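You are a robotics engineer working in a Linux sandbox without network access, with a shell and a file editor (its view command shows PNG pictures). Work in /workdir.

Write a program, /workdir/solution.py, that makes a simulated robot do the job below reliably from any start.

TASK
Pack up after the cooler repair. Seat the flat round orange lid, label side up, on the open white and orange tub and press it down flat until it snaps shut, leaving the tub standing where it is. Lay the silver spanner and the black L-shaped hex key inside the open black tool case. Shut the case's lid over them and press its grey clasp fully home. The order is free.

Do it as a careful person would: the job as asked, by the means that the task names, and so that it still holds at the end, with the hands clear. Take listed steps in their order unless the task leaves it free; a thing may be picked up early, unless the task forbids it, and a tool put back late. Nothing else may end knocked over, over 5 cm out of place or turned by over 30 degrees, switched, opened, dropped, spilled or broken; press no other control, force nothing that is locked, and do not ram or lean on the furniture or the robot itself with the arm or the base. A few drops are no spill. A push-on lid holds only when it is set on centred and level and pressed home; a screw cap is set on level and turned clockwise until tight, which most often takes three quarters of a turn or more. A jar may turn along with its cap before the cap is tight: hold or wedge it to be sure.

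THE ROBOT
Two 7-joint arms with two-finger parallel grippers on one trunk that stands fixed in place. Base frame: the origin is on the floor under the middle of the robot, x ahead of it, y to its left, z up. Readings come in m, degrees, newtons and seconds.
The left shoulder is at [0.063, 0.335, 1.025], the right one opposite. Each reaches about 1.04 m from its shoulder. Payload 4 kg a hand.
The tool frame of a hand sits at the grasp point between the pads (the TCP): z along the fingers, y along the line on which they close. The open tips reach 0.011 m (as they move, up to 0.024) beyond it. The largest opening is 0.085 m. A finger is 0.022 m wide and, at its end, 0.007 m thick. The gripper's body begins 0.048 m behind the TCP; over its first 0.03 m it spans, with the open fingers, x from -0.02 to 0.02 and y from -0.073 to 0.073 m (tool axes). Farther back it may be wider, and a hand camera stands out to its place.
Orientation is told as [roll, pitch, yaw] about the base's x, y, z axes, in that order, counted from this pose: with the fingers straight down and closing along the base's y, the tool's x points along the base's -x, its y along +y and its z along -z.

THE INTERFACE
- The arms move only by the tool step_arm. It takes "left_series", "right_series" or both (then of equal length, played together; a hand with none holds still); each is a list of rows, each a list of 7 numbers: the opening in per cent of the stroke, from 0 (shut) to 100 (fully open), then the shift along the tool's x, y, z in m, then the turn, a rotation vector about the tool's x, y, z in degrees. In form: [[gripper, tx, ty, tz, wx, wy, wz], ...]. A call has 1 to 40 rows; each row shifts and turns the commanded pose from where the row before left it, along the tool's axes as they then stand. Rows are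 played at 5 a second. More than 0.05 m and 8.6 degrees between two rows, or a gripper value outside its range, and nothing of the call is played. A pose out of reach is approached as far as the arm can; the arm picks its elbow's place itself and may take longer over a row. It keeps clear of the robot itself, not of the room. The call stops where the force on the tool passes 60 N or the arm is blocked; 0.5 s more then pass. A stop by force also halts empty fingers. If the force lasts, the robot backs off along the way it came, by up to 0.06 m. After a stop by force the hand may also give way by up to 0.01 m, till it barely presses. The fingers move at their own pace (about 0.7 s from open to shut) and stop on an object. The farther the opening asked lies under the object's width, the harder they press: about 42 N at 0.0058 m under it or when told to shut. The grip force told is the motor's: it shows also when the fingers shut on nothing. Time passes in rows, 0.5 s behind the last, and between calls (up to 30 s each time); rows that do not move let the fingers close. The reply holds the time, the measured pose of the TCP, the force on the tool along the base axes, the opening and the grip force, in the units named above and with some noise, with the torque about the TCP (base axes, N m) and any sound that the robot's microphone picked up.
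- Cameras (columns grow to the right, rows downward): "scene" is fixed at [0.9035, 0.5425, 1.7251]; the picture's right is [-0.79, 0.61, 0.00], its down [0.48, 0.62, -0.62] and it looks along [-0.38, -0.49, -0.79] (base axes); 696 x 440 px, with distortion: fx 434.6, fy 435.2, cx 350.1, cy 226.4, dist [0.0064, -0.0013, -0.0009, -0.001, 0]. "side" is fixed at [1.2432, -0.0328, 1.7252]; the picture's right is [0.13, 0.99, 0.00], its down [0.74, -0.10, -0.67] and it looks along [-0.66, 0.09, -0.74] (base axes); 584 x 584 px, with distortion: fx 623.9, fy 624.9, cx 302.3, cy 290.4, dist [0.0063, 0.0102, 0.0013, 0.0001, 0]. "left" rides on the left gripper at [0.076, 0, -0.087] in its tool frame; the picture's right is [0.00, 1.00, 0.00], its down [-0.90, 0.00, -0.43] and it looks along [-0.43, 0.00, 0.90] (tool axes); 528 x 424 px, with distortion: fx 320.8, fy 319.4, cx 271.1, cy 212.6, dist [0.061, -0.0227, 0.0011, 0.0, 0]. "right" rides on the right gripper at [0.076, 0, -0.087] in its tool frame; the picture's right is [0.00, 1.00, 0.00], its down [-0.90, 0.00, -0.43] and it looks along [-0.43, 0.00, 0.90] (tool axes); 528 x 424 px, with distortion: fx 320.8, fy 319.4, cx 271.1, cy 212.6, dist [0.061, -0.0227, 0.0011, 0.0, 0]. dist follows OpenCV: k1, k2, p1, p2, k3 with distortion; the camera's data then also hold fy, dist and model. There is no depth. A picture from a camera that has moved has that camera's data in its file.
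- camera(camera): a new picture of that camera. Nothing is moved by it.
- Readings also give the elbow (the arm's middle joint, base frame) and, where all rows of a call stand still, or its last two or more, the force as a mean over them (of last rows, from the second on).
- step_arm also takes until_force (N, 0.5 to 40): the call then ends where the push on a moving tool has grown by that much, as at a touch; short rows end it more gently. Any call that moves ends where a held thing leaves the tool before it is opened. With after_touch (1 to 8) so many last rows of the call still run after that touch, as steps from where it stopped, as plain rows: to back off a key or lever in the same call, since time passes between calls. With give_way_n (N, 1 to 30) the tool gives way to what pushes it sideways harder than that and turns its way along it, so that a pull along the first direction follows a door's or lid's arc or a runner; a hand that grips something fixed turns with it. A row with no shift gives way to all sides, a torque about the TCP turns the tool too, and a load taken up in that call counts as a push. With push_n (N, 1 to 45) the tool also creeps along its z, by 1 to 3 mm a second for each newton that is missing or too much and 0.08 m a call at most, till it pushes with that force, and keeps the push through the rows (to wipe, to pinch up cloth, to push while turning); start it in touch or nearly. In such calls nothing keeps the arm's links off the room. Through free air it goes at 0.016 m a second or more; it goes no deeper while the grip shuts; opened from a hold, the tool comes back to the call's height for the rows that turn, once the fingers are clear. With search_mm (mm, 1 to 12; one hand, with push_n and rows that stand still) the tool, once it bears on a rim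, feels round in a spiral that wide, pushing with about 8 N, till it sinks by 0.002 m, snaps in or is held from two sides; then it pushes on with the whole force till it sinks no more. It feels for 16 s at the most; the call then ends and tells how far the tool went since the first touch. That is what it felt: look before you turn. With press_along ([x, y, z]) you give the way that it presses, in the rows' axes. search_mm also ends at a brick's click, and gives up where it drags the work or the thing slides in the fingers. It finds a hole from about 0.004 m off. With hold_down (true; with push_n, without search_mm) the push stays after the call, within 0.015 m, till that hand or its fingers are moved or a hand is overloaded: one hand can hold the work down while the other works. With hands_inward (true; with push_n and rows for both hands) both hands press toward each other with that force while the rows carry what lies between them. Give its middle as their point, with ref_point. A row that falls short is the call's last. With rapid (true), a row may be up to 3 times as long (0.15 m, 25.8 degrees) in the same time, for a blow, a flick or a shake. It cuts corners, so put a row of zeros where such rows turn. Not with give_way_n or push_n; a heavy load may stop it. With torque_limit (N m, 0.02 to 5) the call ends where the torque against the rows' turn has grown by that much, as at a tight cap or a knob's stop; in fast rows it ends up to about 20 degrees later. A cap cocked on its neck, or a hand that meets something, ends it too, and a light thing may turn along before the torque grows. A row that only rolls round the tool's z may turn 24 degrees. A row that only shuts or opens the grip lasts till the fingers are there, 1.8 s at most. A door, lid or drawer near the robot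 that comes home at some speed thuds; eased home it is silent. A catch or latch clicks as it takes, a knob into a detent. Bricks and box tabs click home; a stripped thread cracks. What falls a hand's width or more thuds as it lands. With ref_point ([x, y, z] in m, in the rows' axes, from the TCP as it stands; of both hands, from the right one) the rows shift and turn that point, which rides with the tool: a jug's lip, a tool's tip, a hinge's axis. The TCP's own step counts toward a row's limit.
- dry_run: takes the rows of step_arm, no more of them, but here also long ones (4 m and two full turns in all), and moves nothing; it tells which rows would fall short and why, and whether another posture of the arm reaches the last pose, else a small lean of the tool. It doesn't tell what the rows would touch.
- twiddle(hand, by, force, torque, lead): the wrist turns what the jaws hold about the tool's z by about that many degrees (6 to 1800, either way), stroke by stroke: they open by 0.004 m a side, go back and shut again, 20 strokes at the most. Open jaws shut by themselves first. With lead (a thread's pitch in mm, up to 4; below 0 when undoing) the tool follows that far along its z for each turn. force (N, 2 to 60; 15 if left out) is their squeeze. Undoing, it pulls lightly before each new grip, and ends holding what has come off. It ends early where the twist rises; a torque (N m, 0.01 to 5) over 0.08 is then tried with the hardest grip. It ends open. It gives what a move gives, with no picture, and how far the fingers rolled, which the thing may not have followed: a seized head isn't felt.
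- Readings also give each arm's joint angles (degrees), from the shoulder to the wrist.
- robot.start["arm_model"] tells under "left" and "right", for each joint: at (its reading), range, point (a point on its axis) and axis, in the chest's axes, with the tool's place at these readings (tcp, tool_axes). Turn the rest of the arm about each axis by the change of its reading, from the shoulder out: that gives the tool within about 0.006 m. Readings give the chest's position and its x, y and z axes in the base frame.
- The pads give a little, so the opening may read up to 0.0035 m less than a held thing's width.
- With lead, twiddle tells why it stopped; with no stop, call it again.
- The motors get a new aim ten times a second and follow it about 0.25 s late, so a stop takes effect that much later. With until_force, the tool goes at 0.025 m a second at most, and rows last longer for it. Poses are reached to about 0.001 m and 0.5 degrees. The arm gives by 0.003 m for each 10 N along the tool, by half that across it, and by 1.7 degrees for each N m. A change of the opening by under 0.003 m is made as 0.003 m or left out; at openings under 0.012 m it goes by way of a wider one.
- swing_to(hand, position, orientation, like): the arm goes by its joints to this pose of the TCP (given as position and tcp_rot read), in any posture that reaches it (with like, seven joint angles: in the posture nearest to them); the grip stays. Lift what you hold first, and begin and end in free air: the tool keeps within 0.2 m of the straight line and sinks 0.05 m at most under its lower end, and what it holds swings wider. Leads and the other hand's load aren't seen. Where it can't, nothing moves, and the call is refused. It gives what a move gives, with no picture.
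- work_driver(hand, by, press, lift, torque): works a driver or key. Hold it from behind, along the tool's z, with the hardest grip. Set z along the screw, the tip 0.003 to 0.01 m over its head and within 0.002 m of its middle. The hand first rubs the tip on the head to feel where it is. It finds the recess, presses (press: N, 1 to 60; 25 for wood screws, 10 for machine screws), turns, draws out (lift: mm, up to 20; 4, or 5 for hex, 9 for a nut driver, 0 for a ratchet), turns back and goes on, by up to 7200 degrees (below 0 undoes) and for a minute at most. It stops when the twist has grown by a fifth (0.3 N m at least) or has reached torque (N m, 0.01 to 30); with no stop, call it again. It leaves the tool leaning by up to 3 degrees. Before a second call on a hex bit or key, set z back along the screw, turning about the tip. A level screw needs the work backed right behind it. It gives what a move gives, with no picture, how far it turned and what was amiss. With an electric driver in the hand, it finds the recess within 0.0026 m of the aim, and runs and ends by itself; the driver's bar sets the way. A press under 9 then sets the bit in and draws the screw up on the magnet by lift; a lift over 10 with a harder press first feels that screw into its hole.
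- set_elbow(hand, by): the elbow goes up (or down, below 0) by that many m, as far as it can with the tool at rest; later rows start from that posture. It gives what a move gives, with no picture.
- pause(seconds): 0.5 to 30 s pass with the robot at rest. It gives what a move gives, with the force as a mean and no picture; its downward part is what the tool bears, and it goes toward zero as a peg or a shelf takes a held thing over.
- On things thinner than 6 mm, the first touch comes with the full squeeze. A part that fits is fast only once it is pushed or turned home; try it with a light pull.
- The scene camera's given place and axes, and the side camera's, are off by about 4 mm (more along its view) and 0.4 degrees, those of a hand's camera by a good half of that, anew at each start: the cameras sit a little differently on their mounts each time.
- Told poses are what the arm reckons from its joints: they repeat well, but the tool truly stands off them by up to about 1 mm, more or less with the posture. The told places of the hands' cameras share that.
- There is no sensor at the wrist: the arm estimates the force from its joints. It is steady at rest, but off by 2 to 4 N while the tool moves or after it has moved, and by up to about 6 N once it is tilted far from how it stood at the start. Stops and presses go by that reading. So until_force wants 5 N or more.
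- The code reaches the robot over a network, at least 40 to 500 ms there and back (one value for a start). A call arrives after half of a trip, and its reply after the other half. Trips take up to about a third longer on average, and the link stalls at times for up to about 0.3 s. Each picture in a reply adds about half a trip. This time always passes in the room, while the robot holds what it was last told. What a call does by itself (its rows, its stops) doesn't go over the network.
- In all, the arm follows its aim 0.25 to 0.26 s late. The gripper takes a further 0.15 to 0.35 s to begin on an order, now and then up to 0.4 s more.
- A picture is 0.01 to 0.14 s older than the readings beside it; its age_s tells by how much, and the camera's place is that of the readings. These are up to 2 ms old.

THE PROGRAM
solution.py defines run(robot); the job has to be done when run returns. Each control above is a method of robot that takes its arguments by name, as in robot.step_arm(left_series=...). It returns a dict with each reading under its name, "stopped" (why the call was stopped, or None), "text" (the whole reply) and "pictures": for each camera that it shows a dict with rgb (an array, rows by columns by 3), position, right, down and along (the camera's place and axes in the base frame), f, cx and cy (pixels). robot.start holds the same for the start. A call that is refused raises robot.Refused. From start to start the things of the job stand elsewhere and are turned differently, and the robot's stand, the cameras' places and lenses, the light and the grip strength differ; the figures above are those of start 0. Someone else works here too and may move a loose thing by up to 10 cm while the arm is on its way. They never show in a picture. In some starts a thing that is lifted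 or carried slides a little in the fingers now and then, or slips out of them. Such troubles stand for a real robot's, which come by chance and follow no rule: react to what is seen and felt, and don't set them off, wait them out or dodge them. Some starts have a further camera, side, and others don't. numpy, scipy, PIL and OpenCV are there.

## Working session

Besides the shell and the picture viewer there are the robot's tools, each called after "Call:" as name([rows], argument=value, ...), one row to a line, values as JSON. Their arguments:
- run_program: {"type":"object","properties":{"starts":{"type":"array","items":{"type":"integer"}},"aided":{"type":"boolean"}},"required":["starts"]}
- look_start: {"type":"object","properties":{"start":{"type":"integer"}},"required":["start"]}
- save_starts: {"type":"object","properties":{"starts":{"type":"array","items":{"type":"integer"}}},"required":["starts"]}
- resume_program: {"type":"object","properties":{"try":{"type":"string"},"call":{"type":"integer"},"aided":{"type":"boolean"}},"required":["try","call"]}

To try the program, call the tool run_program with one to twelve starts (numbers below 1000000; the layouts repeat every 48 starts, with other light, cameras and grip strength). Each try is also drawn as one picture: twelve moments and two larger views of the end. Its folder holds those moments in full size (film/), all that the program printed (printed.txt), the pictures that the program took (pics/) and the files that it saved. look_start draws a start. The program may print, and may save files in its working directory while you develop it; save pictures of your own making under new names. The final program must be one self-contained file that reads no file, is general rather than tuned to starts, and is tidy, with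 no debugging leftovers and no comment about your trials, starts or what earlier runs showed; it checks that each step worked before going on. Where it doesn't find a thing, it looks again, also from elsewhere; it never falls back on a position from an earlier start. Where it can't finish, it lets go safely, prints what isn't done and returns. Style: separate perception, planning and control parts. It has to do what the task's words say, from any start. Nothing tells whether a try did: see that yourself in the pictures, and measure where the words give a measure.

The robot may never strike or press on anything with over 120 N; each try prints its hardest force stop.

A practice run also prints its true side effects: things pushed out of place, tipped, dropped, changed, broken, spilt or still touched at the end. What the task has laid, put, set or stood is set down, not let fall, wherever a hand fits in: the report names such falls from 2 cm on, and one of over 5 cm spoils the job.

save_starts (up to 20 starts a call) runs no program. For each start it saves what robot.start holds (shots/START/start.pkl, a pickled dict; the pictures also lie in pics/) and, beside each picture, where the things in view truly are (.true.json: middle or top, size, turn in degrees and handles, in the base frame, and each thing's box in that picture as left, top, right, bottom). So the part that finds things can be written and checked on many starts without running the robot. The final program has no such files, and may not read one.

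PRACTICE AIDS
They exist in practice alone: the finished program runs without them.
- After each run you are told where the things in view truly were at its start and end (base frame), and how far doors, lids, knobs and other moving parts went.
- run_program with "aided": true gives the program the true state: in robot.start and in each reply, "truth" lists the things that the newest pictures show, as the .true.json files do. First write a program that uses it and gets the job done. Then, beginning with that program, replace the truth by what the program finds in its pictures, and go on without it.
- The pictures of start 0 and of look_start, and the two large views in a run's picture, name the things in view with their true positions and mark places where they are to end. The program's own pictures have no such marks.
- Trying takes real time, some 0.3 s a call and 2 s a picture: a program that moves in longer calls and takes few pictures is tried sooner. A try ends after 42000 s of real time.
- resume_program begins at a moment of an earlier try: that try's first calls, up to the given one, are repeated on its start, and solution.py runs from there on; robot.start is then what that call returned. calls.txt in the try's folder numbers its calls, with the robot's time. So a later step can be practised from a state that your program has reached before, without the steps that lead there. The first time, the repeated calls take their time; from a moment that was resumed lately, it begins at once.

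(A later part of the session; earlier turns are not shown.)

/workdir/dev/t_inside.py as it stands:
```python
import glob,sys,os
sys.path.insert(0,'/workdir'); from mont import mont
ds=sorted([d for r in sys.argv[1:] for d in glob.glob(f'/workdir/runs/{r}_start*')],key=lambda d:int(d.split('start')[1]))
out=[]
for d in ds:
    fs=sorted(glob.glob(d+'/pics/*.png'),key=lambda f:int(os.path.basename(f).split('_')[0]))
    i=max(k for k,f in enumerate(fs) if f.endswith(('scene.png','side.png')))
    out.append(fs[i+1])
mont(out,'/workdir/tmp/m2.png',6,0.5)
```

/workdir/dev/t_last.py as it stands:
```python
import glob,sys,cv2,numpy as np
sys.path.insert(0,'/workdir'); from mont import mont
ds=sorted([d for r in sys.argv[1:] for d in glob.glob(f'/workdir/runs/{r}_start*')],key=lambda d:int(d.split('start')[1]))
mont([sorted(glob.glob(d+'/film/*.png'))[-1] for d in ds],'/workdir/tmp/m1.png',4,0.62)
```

Call:
run_program(starts=[352,353,354,356,357,359,360,361,362,363,364,365])

```text
start 352: the program ran to its end; ended at 473 s after 242 calls; force stops 0; side effects: none; picture: runs/088_start352/film.png
truly, at the start (base frame, m): hand cleaner tub middle [0.624, 0.395, 0.925], turned -70.0 degrees; spanner middle [0.657, -0.427, 0.883], turned 65.0 degrees; tool case top [0.783, 0.048, 0.884], turned -91.0 degrees; hex key middle [0.694, -0.242, 0.882], turned 10.0 degrees; tool case lid middle [0.785, 0.154, 1.01], turned to 92.1 degrees (shut 0.0, open 105.0); tool case clasp middle [0.78, -0.07, 0.889], turned to 75.0 degrees (shut 0.0, open 75.0); lid middle [0.52, 0.22, 0.885], turned -90.0 degrees
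truly, at the end (base frame, m): hand cleaner tub middle [0.624, 0.395, 0.925], turned -70.0 degrees; spanner middle [0.764, 0.03, 0.887], turned 20.0 degrees; tool case top [0.779, 0.043, 0.884], turned -91.0 degrees; hex key middle [0.742, 0.073, 0.886], turned 10.0 degrees; tool case lid middle [0.779, 0.042, 0.91], turned to -0.0 degrees (shut 0.0, open 105.0); tool case clasp middle [0.777, -0.067, 0.905], turned to 0.0 degrees (shut 0.0, open 75.0); lid middle [0.624, 0.395, 0.968], turned -77.0 degrees
truly, parts that move: tool case lid turns from 0 (shut) to 105 (open) degrees: 92.1 at the start, -0 to 105 on the way, -0 at the end; tool case clasp turns from 0 (shut) to 75 (open) degrees: 75 at the start, -0 to 75 on the way, 0 at the end; cooler latch turns from 0 (shut) to 90 (open) degrees: -0 at the start, -0 to -0 on the way, -0 at the end; cooler lid turns from 0 (shut) to 100 (open) degrees: -0 at the start, -0 to -0 on the way, -0 at the end; plain end carrying handle turns from 0 (shut) to 168 (open) degrees: -0 at the start, -0 to -0 on the way, -0 at the end
done

start 353: the program ran to its end; ended at 465 s after 222 calls; force stops 0; side effects: none; picture: runs/088_start353/film.png
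truly, at the start (base frame, m): hand cleaner tub middle [0.5, 0.482, 0.925], turned 17.0 degrees; spanner middle [0.717, -0.372, 0.883], turned -147.0 degrees; tool case top [0.539, 0.077, 0.884], turned 14.0 degrees; hex key middle [0.467, -0.416, 0.882], turned 73.0 degrees; tool case lid middle [0.436, 0.052, 1.01], turned to 92.1 degrees (shut 0.0, open 105.0); tool case clasp middle [0.653, 0.105, 0.889], turned to 75.0 degrees (shut 0.0, open 75.0); lid middle [0.52, 0.32, 0.885], turned -90.0 degrees; tool case middle [0.546, 0.06, 0.893], turned 14.0 degrees
truly, at the end (base frame, m): hand cleaner tub middle [0.5, 0.483, 0.925], turned 17.0 degrees; spanner middle [0.541, 0.061, 0.887], turned -115.0 degrees; tool case top [0.536, 0.077, 0.884], turned 15.0 degrees; hex key middle [0.565, 0.033, 0.886], turned 45.0 degrees; tool case lid middle [0.536, 0.077, 0.91], turned to -0.0 degrees (shut 0.0, open 105.0); tool case clasp middle [0.642, 0.105, 0.905], turned to 0.0 degrees (shut 0.0, open 75.0); lid middle [0.5, 0.483, 0.968], turned -59.0 degrees
truly, parts that move: tool case lid turns from 0 (shut) to 105 (open) degrees: 92.1 at the start, -0 to 105 on the way, -0 at the end; tool case clasp turns from 0 (shut) to 75 (open) degrees: 75 at the start, -0 to 75 on the way, 0 at the end; cooler latch turns from 0 (shut) to 90 (open) degrees: -0 at the start, -0 to -0 on the way, -0 at the end; cooler lid turns from 0 (shut) to 100 (open) degrees: -0 at the start, -0 to -0 on the way, -0 at the end; plain end carrying handle turns from 0 (shut) to 168 (open) degrees: -0 at the start, -0 to -0 on the way, -0 at the end
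done

start 354: the program ran to its end; ended at 443 s after 249 calls; force stops 0; side effects: none; picture: runs/088_start354/film.png
truly, at the start (base frame, m): hand cleaner tub middle [0.617, 0.458, 0.925], turned 171.0 degrees; spanner middle [0.746, -0.582, 0.883], turned -144.0 degrees; tool case top [0.665, -0.162, 0.884], turned -169.0 degrees; hex key middle [0.54, -0.596, 0.882], turned 123.0 degrees; tool case lid middle [0.769, -0.141, 1.01], turned to 92.1 degrees (shut 0.0, open 105.0); tool case clasp middle [0.55, -0.185, 0.889], turned to 75.0 degrees (shut 0.0, open 75.0); lid middle [0.52, 0.22, 0.885], turned -90.0 degrees
truly, at the end (base frame, m): hand cleaner tub middle [0.617, 0.458, 0.925], turned 171.0 degrees; spanner middle [0.674, -0.182, 0.887], turned -114.0 degrees; tool case top [0.671, -0.165, 0.884], turned -169.0 degrees; hex key middle [0.638, -0.136, 0.886], turned 63.0 degrees; tool case lid middle [0.671, -0.165, 0.91], turned to -0.0 degrees (shut 0.0, open 105.0); tool case clasp middle [0.563, -0.187, 0.905], turned to 0.0 degrees (shut 0.0, open 75.0); lid middle [0.617, 0.458, 0.968], turned -76.0 degrees
truly, parts that move: tool case lid turns from 0 (shut) to 105 (open) degrees: 92.1 at the start, -0 to 96.9 on the way, -0 at the end; tool case clasp turns from 0 (shut) to 75 (open) degrees: 75 at the start, -0 to 75 on the way, 0 at the end; cooler latch turns from 0 (shut) to 90 (open) degrees: -0 at the start, -0 to -0 on the way, -0 at the end; cooler lid turns from 0 (shut) to 100 (open) degrees: -0 at the start, -0 to -0 on the way, -0 at the end; plain end carrying handle turns from 0 (shut) to 168 (open) degrees: -0 at the start, -0 to -0 on the way, -0 at the end
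done

start 356: the program ran to its end; ended at 415 s after 233 calls; force stops 0; side effects: none; picture: runs/088_start356/film.png
truly, at the start (base frame, m): hand cleaner tub middle [0.553, 0.412, 0.925], turned -2.0 degrees; spanner middle [0.65, -0.335, 0.883], turned -107.0 degrees; tool case top [0.562, -0.04, 0.884], turned -20.0 degrees; hex key middle [0.568, -0.586, 0.882], turned 150.0 degrees; tool case lid middle [0.44, 0.003, 1.006], turned to 105.0 degrees (shut 0.0, open 105.0); tool case clasp middle [0.673, -0.08, 0.889], turned to 75.0 degrees (shut 0.0, open 75.0); lid middle [0.52, 0.22, 0.885], turned -90.0 degrees; tool case middle [0.559, -0.058, 0.893], turned -20.0 degrees
truly, at the end (base frame, m): hand cleaner tub middle [0.553, 0.412, 0.925], turned -2.0 degrees; spanner middle [0.608, -0.058, 0.887], turned -107.0 degrees; tool case top [0.562, -0.041, 0.884], turned -21.0 degrees; hex key middle [0.542, -0.021, 0.886], turned 74.0 degrees; tool case lid middle [0.562, -0.042, 0.91], turned to -0.0 degrees (shut 0.0, open 105.0); tool case clasp middle [0.665, -0.08, 0.905], turned to 0.0 degrees (shut 0.0, open 75.0); lid middle [0.553, 0.412, 0.968], turned -77.0 degrees
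truly, parts that move: tool case lid turns from 0 (shut) to 105 (open) degrees: 105 at the start, -0 to 105 on the way, -0 at the end; tool case clasp turns from 0 (shut) to 75 (open) degrees: 75 at the start, -0 to 75 on the way, 0 at the end; cooler latch turns from 0 (shut) to 90 (open) degrees: -0 at the start, -0 to -0 on the way, -0 at the end; plain end carrying handle turns from 0 (shut) to 168 (open) degrees: -0 at the start, -0 to -0 on the way, -0 at the end; cooler lid turns from 0 (shut) to 100 (open) degrees: -0 at the start, -0 to -0 on the way, -0 at the end
setback: the right arm was stopped: stopped in row 11 (right hand): the held thing left the tool; the commanded pose is now the measured one
done

start 357: the program ran to its end; ended at 481 s after 267 calls; force stops 0; side effects: none; picture: runs/088_start357/film.png
truly, at the start (base frame, m): hand cleaner tub middle [0.654, 0.454, 0.925], turned 34.0 degrees; spanner middle [0.777, -0.394, 0.883], turned -97.0 degrees; tool case top [0.612, -0.136, 0.884], turned -178.0 degrees; hex key middle [0.548, -0.546, 0.882], turned -158.0 degrees; tool case lid middle [0.718, -0.132, 1.01], turned to 92.1 degrees (shut 0.0, open 105.0); tool case clasp middle [0.494, -0.141, 0.889], turned to 75.0 degrees (shut 0.0, open 75.0); lid middle [0.57, 0.22, 0.885], turned -90.0 degrees; tool case middle [0.608, -0.118, 0.893], turned -178.0 degrees
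truly, at the end (base frame, m): hand cleaner tub middle [0.654, 0.453, 0.925], turned 36.0 degrees; spanner middle [0.602, -0.15, 0.887], turned -114.0 degrees; tool case top [0.618, -0.134, 0.884], turned -178.0 degrees; hex key middle [0.65, -0.162, 0.886], turned -118.0 degrees; tool case lid middle [0.617, -0.134, 0.91], turned to -0.0 degrees (shut 0.0, open 105.0); tool case clasp middle [0.508, -0.137, 0.905], turned to 0.0 degrees (shut 0.0, open 75.0); lid middle [0.654, 0.453, 0.968], turned -77.0 degrees
truly, parts that move: tool case lid turns from 0 (shut) to 105 (open) degrees: 92.1 at the start, -0 to 105 on the way, -0 at the end; tool case clasp turns from 0 (shut) to 75 (open) degrees: 75 at the start, -0 to 75 on the way, 0 at the end; cooler latch turns from 0 (shut) to 90 (open) degrees: -0 at the start, -0 to -0 on the way, -0 at the end; cooler lid turns from 0 (shut) to 100 (open) degrees: -0 at the start, -0 to -0 on the way, -0 at the end; plain end carrying handle turns from 0 (shut) to 168 (open) degrees: -0 at the start, -0 to -0 on the way, -0 at the end
setback: the right arm was stopped: stopped in row 6 (right hand): the held thing left the tool; the commanded pose is now the measured one
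setback: the right arm was stopped: stopped in row 6 (right hand): the held thing left the tool; the commanded pose is now the measured one
done

start 359: the program ran to its end; ended at 370 s after 211 calls; force stops 0; side effects: none; picture: runs/088_start359/film.png
truly, at the start (base frame, m): hand cleaner tub middle [0.54, 0.471, 0.925], turned 138.0 degrees; spanner middle [0.567, -0.427, 0.883], turned 47.0 degrees; tool case top [0.668, 0.059, 0.884], turned -123.0 degrees; hex key middle [0.704, -0.299, 0.882], turned -23.0 degrees; tool case lid middle [0.726, 0.148, 1.01], turned to 92.1 degrees (shut 0.0, open 105.0); tool case clasp middle [0.603, -0.039, 0.889], turned to 75.0 degrees (shut 0.0, open 75.0); lid middle [0.47, 0.32, 0.885], turned -90.0 degrees
truly, at the end (base frame, m): hand cleaner tub middle [0.54, 0.471, 0.925], turned 138.0 degrees; spanner middle [0.662, 0.034, 0.887], turned -28.0 degrees; tool case top [0.676, 0.058, 0.884], turned -123.0 degrees; hex key middle [0.669, 0.114, 0.886], turned -24.0 degrees; tool case lid middle [0.676, 0.057, 0.91], turned to -0.0 degrees (shut 0.0, open 105.0); tool case clasp middle [0.616, -0.035, 0.905], turned to 0.0 degrees (shut 0.0, open 75.0); lid middle [0.54, 0.471, 0.968], turned -77.0 degrees
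truly, parts that move: tool case lid turns from 0 (shut) to 105 (open) degrees: 92.1 at the start, -0 to 105 on the way, -0 at the end; tool case clasp turns from 0 (shut) to 75 (open) degrees: 75 at the start, -0 to 75 on the way, 0 at the end; cooler latch turns from 0 (shut) to 90 (open) degrees: -0 at the start, -0 to -0 on the way, -0 at the end; cooler lid turns from 0 (shut) to 100 (open) degrees: -0 at the start, -0 to -0 on the way, -0 at the end; plain end carrying handle turns from 0 (shut) to 168 (open) degrees: -0 at the start, -0 to -0 on the way, -0 at the end
done

start 360: the program ran to its end; ended at 436 s after 246 calls; force stops 0; side effects: none; picture: runs/088_start360/film.png
truly, at the start (base frame, m): hand cleaner tub middle [0.672, 0.416, 0.925], turned 157.0 degrees; spanner middle [0.801, -0.303, 0.883], turned 90.0 degrees; tool case top [0.631, -0.038, 0.884], turned 153.0 degrees; hex key middle [0.569, -0.33, 0.882], turned 142.0 degrees; tool case lid middle [0.725, -0.087, 1.01], turned to 92.1 degrees (shut 0.0, open 105.0); tool case clasp middle [0.527, 0.016, 0.889], turned to 75.0 degrees (shut 0.0, open 75.0)
truly, at the end (base frame, m): hand cleaner tub middle [0.673, 0.417, 0.925], turned 158.0 degrees; spanner middle [0.607, -0.022, 0.887], turned 78.0 degrees; tool case top [0.636, -0.037, 0.884], turned 153.0 degrees; hex key middle [0.679, -0.018, 0.886], turned -109.0 degrees; tool case lid middle [0.636, -0.037, 0.91], turned to -0.0 degrees (shut 0.0, open 105.0); tool case clasp middle [0.538, 0.013, 0.905], turned to 0.0 degrees (shut 0.0, open 75.0); lid middle [0.673, 0.417, 0.968], turned -77.0 degrees
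truly, parts that move: tool case lid turns from 0 (shut) to 105 (open) degrees: 92.1 at the start, -0 to 105 on the way, -0 at the end; tool case clasp turns from 0 (shut) to 75 (open) degrees: 75 at the start, -0 to 75 on the way, 0 at the end; cooler latch turns from 0 (shut) to 90 (open) degrees: -0 at the start, -0 to -0 on the way, -0 at the end; cooler lid turns from 0 (shut) to 100 (open) degrees: -0 at the start, -0 to -0 on the way, -0 at the end; plain end carrying handle turns from 0 (shut) to 168 (open) degrees: -0 at the start, -0 to -0 on the way, -0 at the end
setback: the hex key is not in the fingers
done

start 361: the program ran to its end; ended at 429 s after 240 calls; force stops 0; side effects: none; picture: runs/088_start361/film.png
truly, at the start (base frame, m): hand cleaner tub middle [0.603, 0.463, 0.925], turned 72.0 degrees; spanner middle [0.656, -0.245, 0.883], turned -58.0 degrees; tool case top [0.77, 0.08, 0.884], turned 73.0 degrees; hex key middle [0.658, -0.399, 0.882], turned 166.0 degrees; tool case lid middle [0.739, -0.022, 1.01], turned to 92.1 degrees (shut 0.0, open 105.0); tool case clasp middle [0.804, 0.192, 0.889], turned to 75.0 degrees (shut 0.0, open 75.0); lid middle [0.52, 0.27, 0.885], turned -90.0 degrees
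truly, at the end (base frame, m): hand cleaner tub middle [0.603, 0.463, 0.925], turned 72.0 degrees; spanner middle [0.748, 0.1, 0.887], turned 18.0 degrees; tool case top [0.769, 0.074, 0.884], turned 73.0 degrees; hex key middle [0.776, 0.048, 0.886], turned -164.0 degrees; tool case lid middle [0.77, 0.075, 0.91], turned to -0.0 degrees (shut 0.0, open 105.0); tool case clasp middle [0.801, 0.18, 0.905], turned to 0.0 degrees (shut 0.0, open 75.0); lid middle [0.603, 0.463, 0.968], turned -78.0 degrees
truly, parts that move: tool case lid turns from 0 (shut) to 105 (open) degrees: 92.1 at the start, -0 to 101.3 on the way, -0 at the end; tool case clasp turns from 0 (shut) to 75 (open) degrees: 75 at the start, -0 to 75 on the way, 0 at the end; cooler latch turns from 0 (shut) to 90 (open) degrees: -0 at the start, -0 to -0 on the way, -0 at the end; plain end carrying handle turns from 0 (shut) to 168 (open) degrees: -0 at the start, -0 to -0 on the way, -0 at the end; cooler lid turns from 0 (shut) to 100 (open) degrees: -0 at the start, -0 to -0 on the way, -0 at the end
done

start 362: the program ran to its end; ended at 423 s after 206 calls; force stops 0; side effects: none; picture: runs/088_start362/film.png
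truly, at the start (base frame, m): hand cleaner tub middle [0.879, 0.077, 0.925], turned -20.0 degrees; spanner middle [0.709, -0.494, 0.883], turned -89.0 degrees; tool case top [0.648, -0.11, 0.884], turned -89.0 degrees; hex key middle [0.586, -0.574, 0.882], turned -69.0 degrees; tool case lid middle [0.646, -0.004, 1.01], turned to 92.1 degrees (shut 0.0, open 105.0); tool case clasp middle [0.651, -0.228, 0.889], turned to 75.0 degrees (shut 0.0, open 75.0)
truly, at the end (base frame, m): hand cleaner tub middle [0.88, 0.076, 0.925], turned -20.0 degrees; spanner middle [0.666, -0.127, 0.887], turned -29.0 degrees; tool case top [0.652, -0.11, 0.884], turned -89.0 degrees; hex key middle [0.592, -0.115, 0.886], turned -84.0 degrees; tool case lid middle [0.652, -0.111, 0.91], turned to -0.0 degrees (shut 0.0, open 105.0); tool case clasp middle [0.655, -0.22, 0.905], turned to 0.0 degrees (shut 0.0, open 75.0)
truly, parts that move: tool case lid turns from 0 (shut) to 105 (open) degrees: 92.1 at the start, -0 to 105 on the way, -0 at the end; tool case clasp turns from 0 (shut) to 75 (open) degrees: 75 at the start, -0 to 75 on the way, 0 at the end; cooler latch turns from 0 (shut) to 90 (open) degrees: -0 at the start, -0 to -0 on the way, -0 at the end; cooler lid turns from 0 (shut) to 100 (open) degrees: -0 at the start, -0 to -0 on the way, -0 at the end; plain end carrying handle turns from 0 (shut) to 168 (open) degrees: -0 at the start, -0 to -0 on the way, -0 at the end
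done

start 363: the program ran to its end; ended at 370 s after 210 calls; force stops 0; side effects: none; picture: runs/088_start363/film.png
truly, at the start (base frame, m): hand cleaner tub middle [0.752, 0.16, 0.925], turned 12.0 degrees; spanner middle [0.672, -0.455, 0.883], turned -135.0 degrees; tool case top [0.522, 0.037, 0.884], turned -87.0 degrees; hex key middle [0.529, -0.427, 0.882], turned 134.0 degrees; tool case lid middle [0.516, 0.143, 1.01], turned to 92.1 degrees (shut 0.0, open 105.0); tool case clasp middle [0.529, -0.081, 0.889], turned to 75.0 degrees (shut 0.0, open 75.0); lid middle [0.47, 0.22, 0.885], turned -90.0 degrees; tool case middle [0.504, 0.033, 0.893], turned -87.0 degrees
truly, at the end (base frame, m): hand cleaner tub middle [0.752, 0.16, 0.925], turned 12.0 degrees; spanner middle [0.484, -0.009, 0.887], turned -149.0 degrees; tool case top [0.526, 0.04, 0.884], turned -87.0 degrees; tool case lid middle [0.526, 0.039, 0.91], turned to -0.0 degrees (shut 0.0, open 105.0); tool case clasp middle [0.532, -0.07, 0.905], turned to 0.0 degrees (shut 0.0, open 75.0)
truly, parts that move: tool case lid turns from 0 (shut) to 105 (open) degrees: 92.1 at the start, -0 to 105 on the way, -0 at the end; tool case clasp turns from 0 (shut) to 75 (open) degrees: 75 at the start, -0 to 75 on the way, 0 at the end; cooler latch turns from 0 (shut) to 90 (open) degrees: -0 at the start, -0 to -0 on the way, -0 at the end; cooler lid turns from 0 (shut) to 100 (open) degrees: -0 at the start, -0 to -0 on the way, -0 at the end; plain end carrying handle turns from 0 (shut) to 168 (open) degrees: -0 at the start, -0 to -0 on the way, -0 at the end
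done

start 364: the program ran to its end; ended at 428 s after 218 calls; force stops 0; side effects: none; picture: runs/088_start364/film.png
truly, at the start (base frame, m): hand cleaner tub middle [0.796, 0.093, 0.925], turned 20.0 degrees; spanner middle [0.793, -0.439, 0.883], turned -34.0 degrees; tool case top [0.542, -0.103, 0.884], turned 6.0 degrees; hex key middle [0.514, -0.475, 0.882], turned 35.0 degrees; tool case lid middle [0.436, -0.115, 1.01], turned to 92.1 degrees (shut 0.0, open 105.0); tool case clasp middle [0.659, -0.09, 0.889], turned to 75.0 degrees (shut 0.0, open 75.0); tool case middle [0.547, -0.121, 0.893], turned 6.0 degrees
truly, at the end (base frame, m): hand cleaner tub middle [0.796, 0.093, 0.925], turned 20.0 degrees; spanner middle [0.585, -0.104, 0.887], turned -79.0 degrees; tool case top [0.541, -0.106, 0.884], turned 7.0 degrees; hex key middle [0.513, -0.133, 0.886], turned 95.0 degrees; tool case lid middle [0.542, -0.106, 0.91], turned to -0.0 degrees (shut 0.0, open 105.0); tool case clasp middle [0.65, -0.094, 0.905], turned to 0.0 degrees (shut 0.0, open 75.0)
truly, parts that move: tool case lid turns from 0 (shut) to 105 (open) degrees: 92.1 at the start, -0 to 105 on the way, -0 at the end; tool case clasp turns from 0 (shut) to 75 (open) degrees: 75 at the start, -0 to 75 on the way, 0 at the end; cooler latch turns from 0 (shut) to 90 (open) degrees: -0 at the start, -0 to -0 on the way, -0 at the end; cooler lid turns from 0 (shut) to 100 (open) degrees: -0 at the start, -0 to -0 on the way, -0 at the end; plain end carrying handle turns from 0 (shut) to 168 (open) degrees: -0 at the start, -0 to -0 on the way, -0 at the end
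done

start 365: the program ran to its end; ended at 658 s after 368 calls; force stops 0; side effects: none; picture: runs/088_start365/film.png
truly, at the start (base frame, m): hand cleaner tub middle [0.513, 0.427, 0.925], turned -102.0 degrees; spanner middle [0.589, -0.489, 0.883], turned 116.0 degrees; tool case top [0.517, 0.074, 0.884], turned -51.0 degrees; hex key middle [0.424, -0.154, 0.882], turned 13.0 degrees; tool case lid middle [0.45, 0.157, 1.01], turned to 92.1 degrees (shut 0.0, open 105.0); tool case clasp middle [0.591, -0.018, 0.889], turned to 75.0 degrees (shut 0.0, open 75.0); lid middle [0.37, 0.32, 0.885], turned -90.0 degrees; tool case middle [0.505, 0.06, 0.893], turned -51.0 degrees
truly, at the end (base frame, m): hand cleaner tub middle [0.513, 0.427, 0.925], turned -102.0 degrees; spanner middle [0.496, 0.07, 0.887], turned 88.0 degrees; tool case top [0.517, 0.078, 0.884], turned -49.0 degrees; hex key middle [0.547, 0.093, 0.886], turned 74.0 degrees; tool case lid middle [0.517, 0.077, 0.91], turned to -0.0 degrees (shut 0.0, open 105.0); tool case clasp middle [0.588, -0.006, 0.905], turned to 0.0 degrees (shut 0.0, open 75.0); lid middle [0.513, 0.427, 0.968], turned -66.0 degrees
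truly, parts that move: tool case lid turns from 0 (shut) to 105 (open) degrees: 92.1 at the start, -0 to 105 on the way, -0 at the end; tool case clasp turns from 0 (shut) to 75 (open) degrees: 75 at the start, -0 to 75 on the way, 0 at the end; cooler latch turns from 0 (shut) to 90 (open) degrees: -0 at the start, -0 to -0 on the way, -0 at the end; cooler lid turns from 0 (shut) to 100 (open) degrees: -0 at the start, -0 to -0 on the way, -0 at the end; plain end carrying handle turns from 0 (shut) to 168 (open) degrees: -0 at the start, -0 to -0 on the way, -0 at the end
setback: the right arm was stopped: stopped in row 14 (right hand): the held thing left the tool; the commanded pose is now the measured one
setback: the spanner is not in the fingers
setback: the right arm was stopped: stopped in row 8 (right hand): the held thing left the tool; the commanded pose is now the measured one
setback: the right arm was stopped: stopped in row 7 (right hand): the held thing left the tool; the commanded pose is now the measured one
done
```

```bash
cd /workdir && python3 dev/t_last.py 088 && python3 dev/t_inside.py 088 && python3 -c "
import cv2,numpy as np
a,b=cv2.imread('tmp/m1.png'),cv2.imread('tmp/m2.png'); b=cv2.resize(b,(a.shape[1],b.shape[0]*a.shape[1]//b.shape[1]))
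cv2.imwrite('tmp/m.png',cv2.resize(np.vstack([a,b]),None,fx=0.8,fy=0.8,interpolation=cv2.INTER_AREA))"
```

```text
(no output)
```

View /workdir/tmp/m.png

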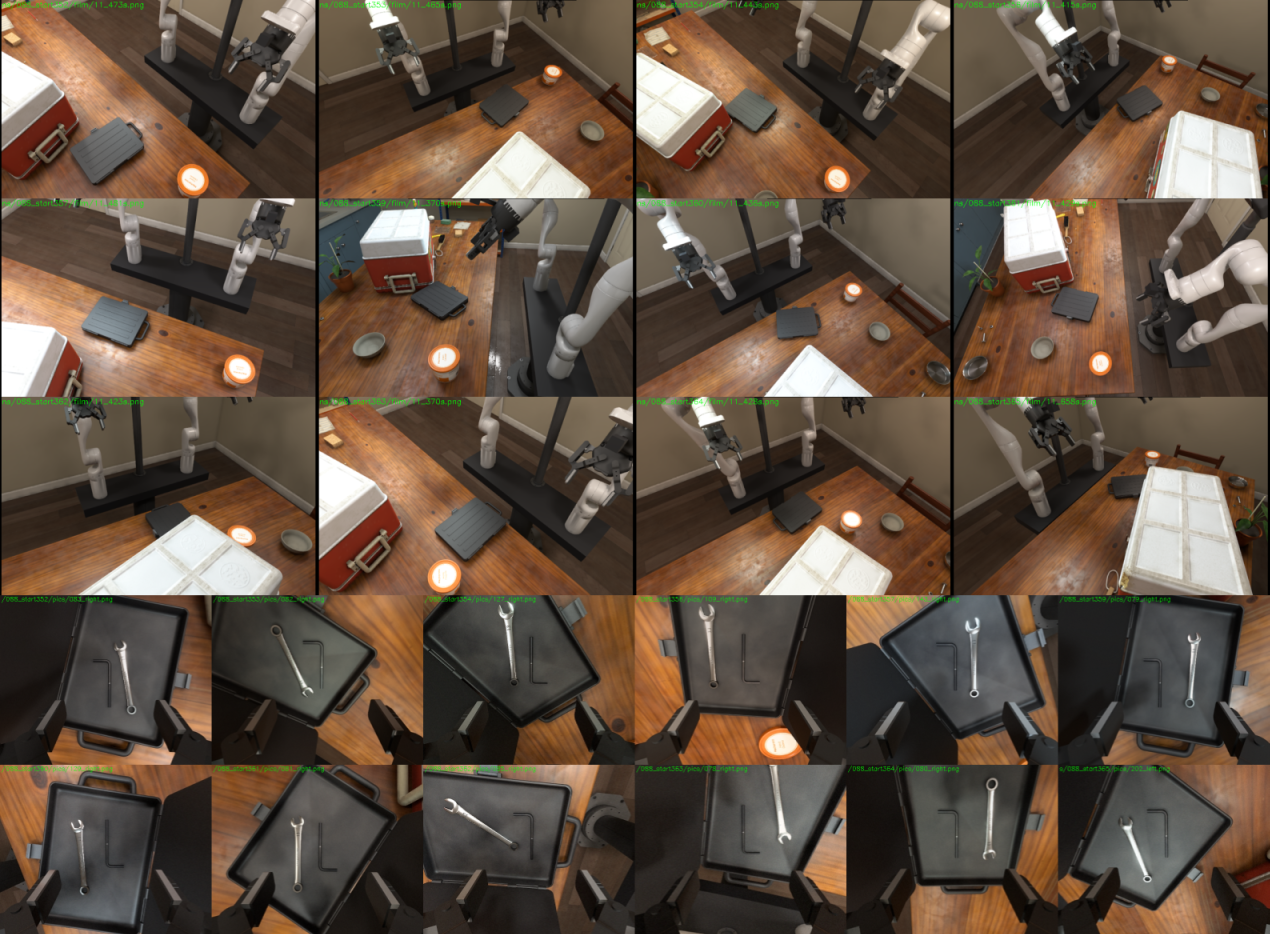

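```bash
cd /workdir && cmp solution.py runs/086_start336/solution.py && echo same && wc -l solution.py && ls runs | tail -5
```

```text
same
3061 solution.py
088_start361
088_start362
088_start363
088_start364
088_start365
```

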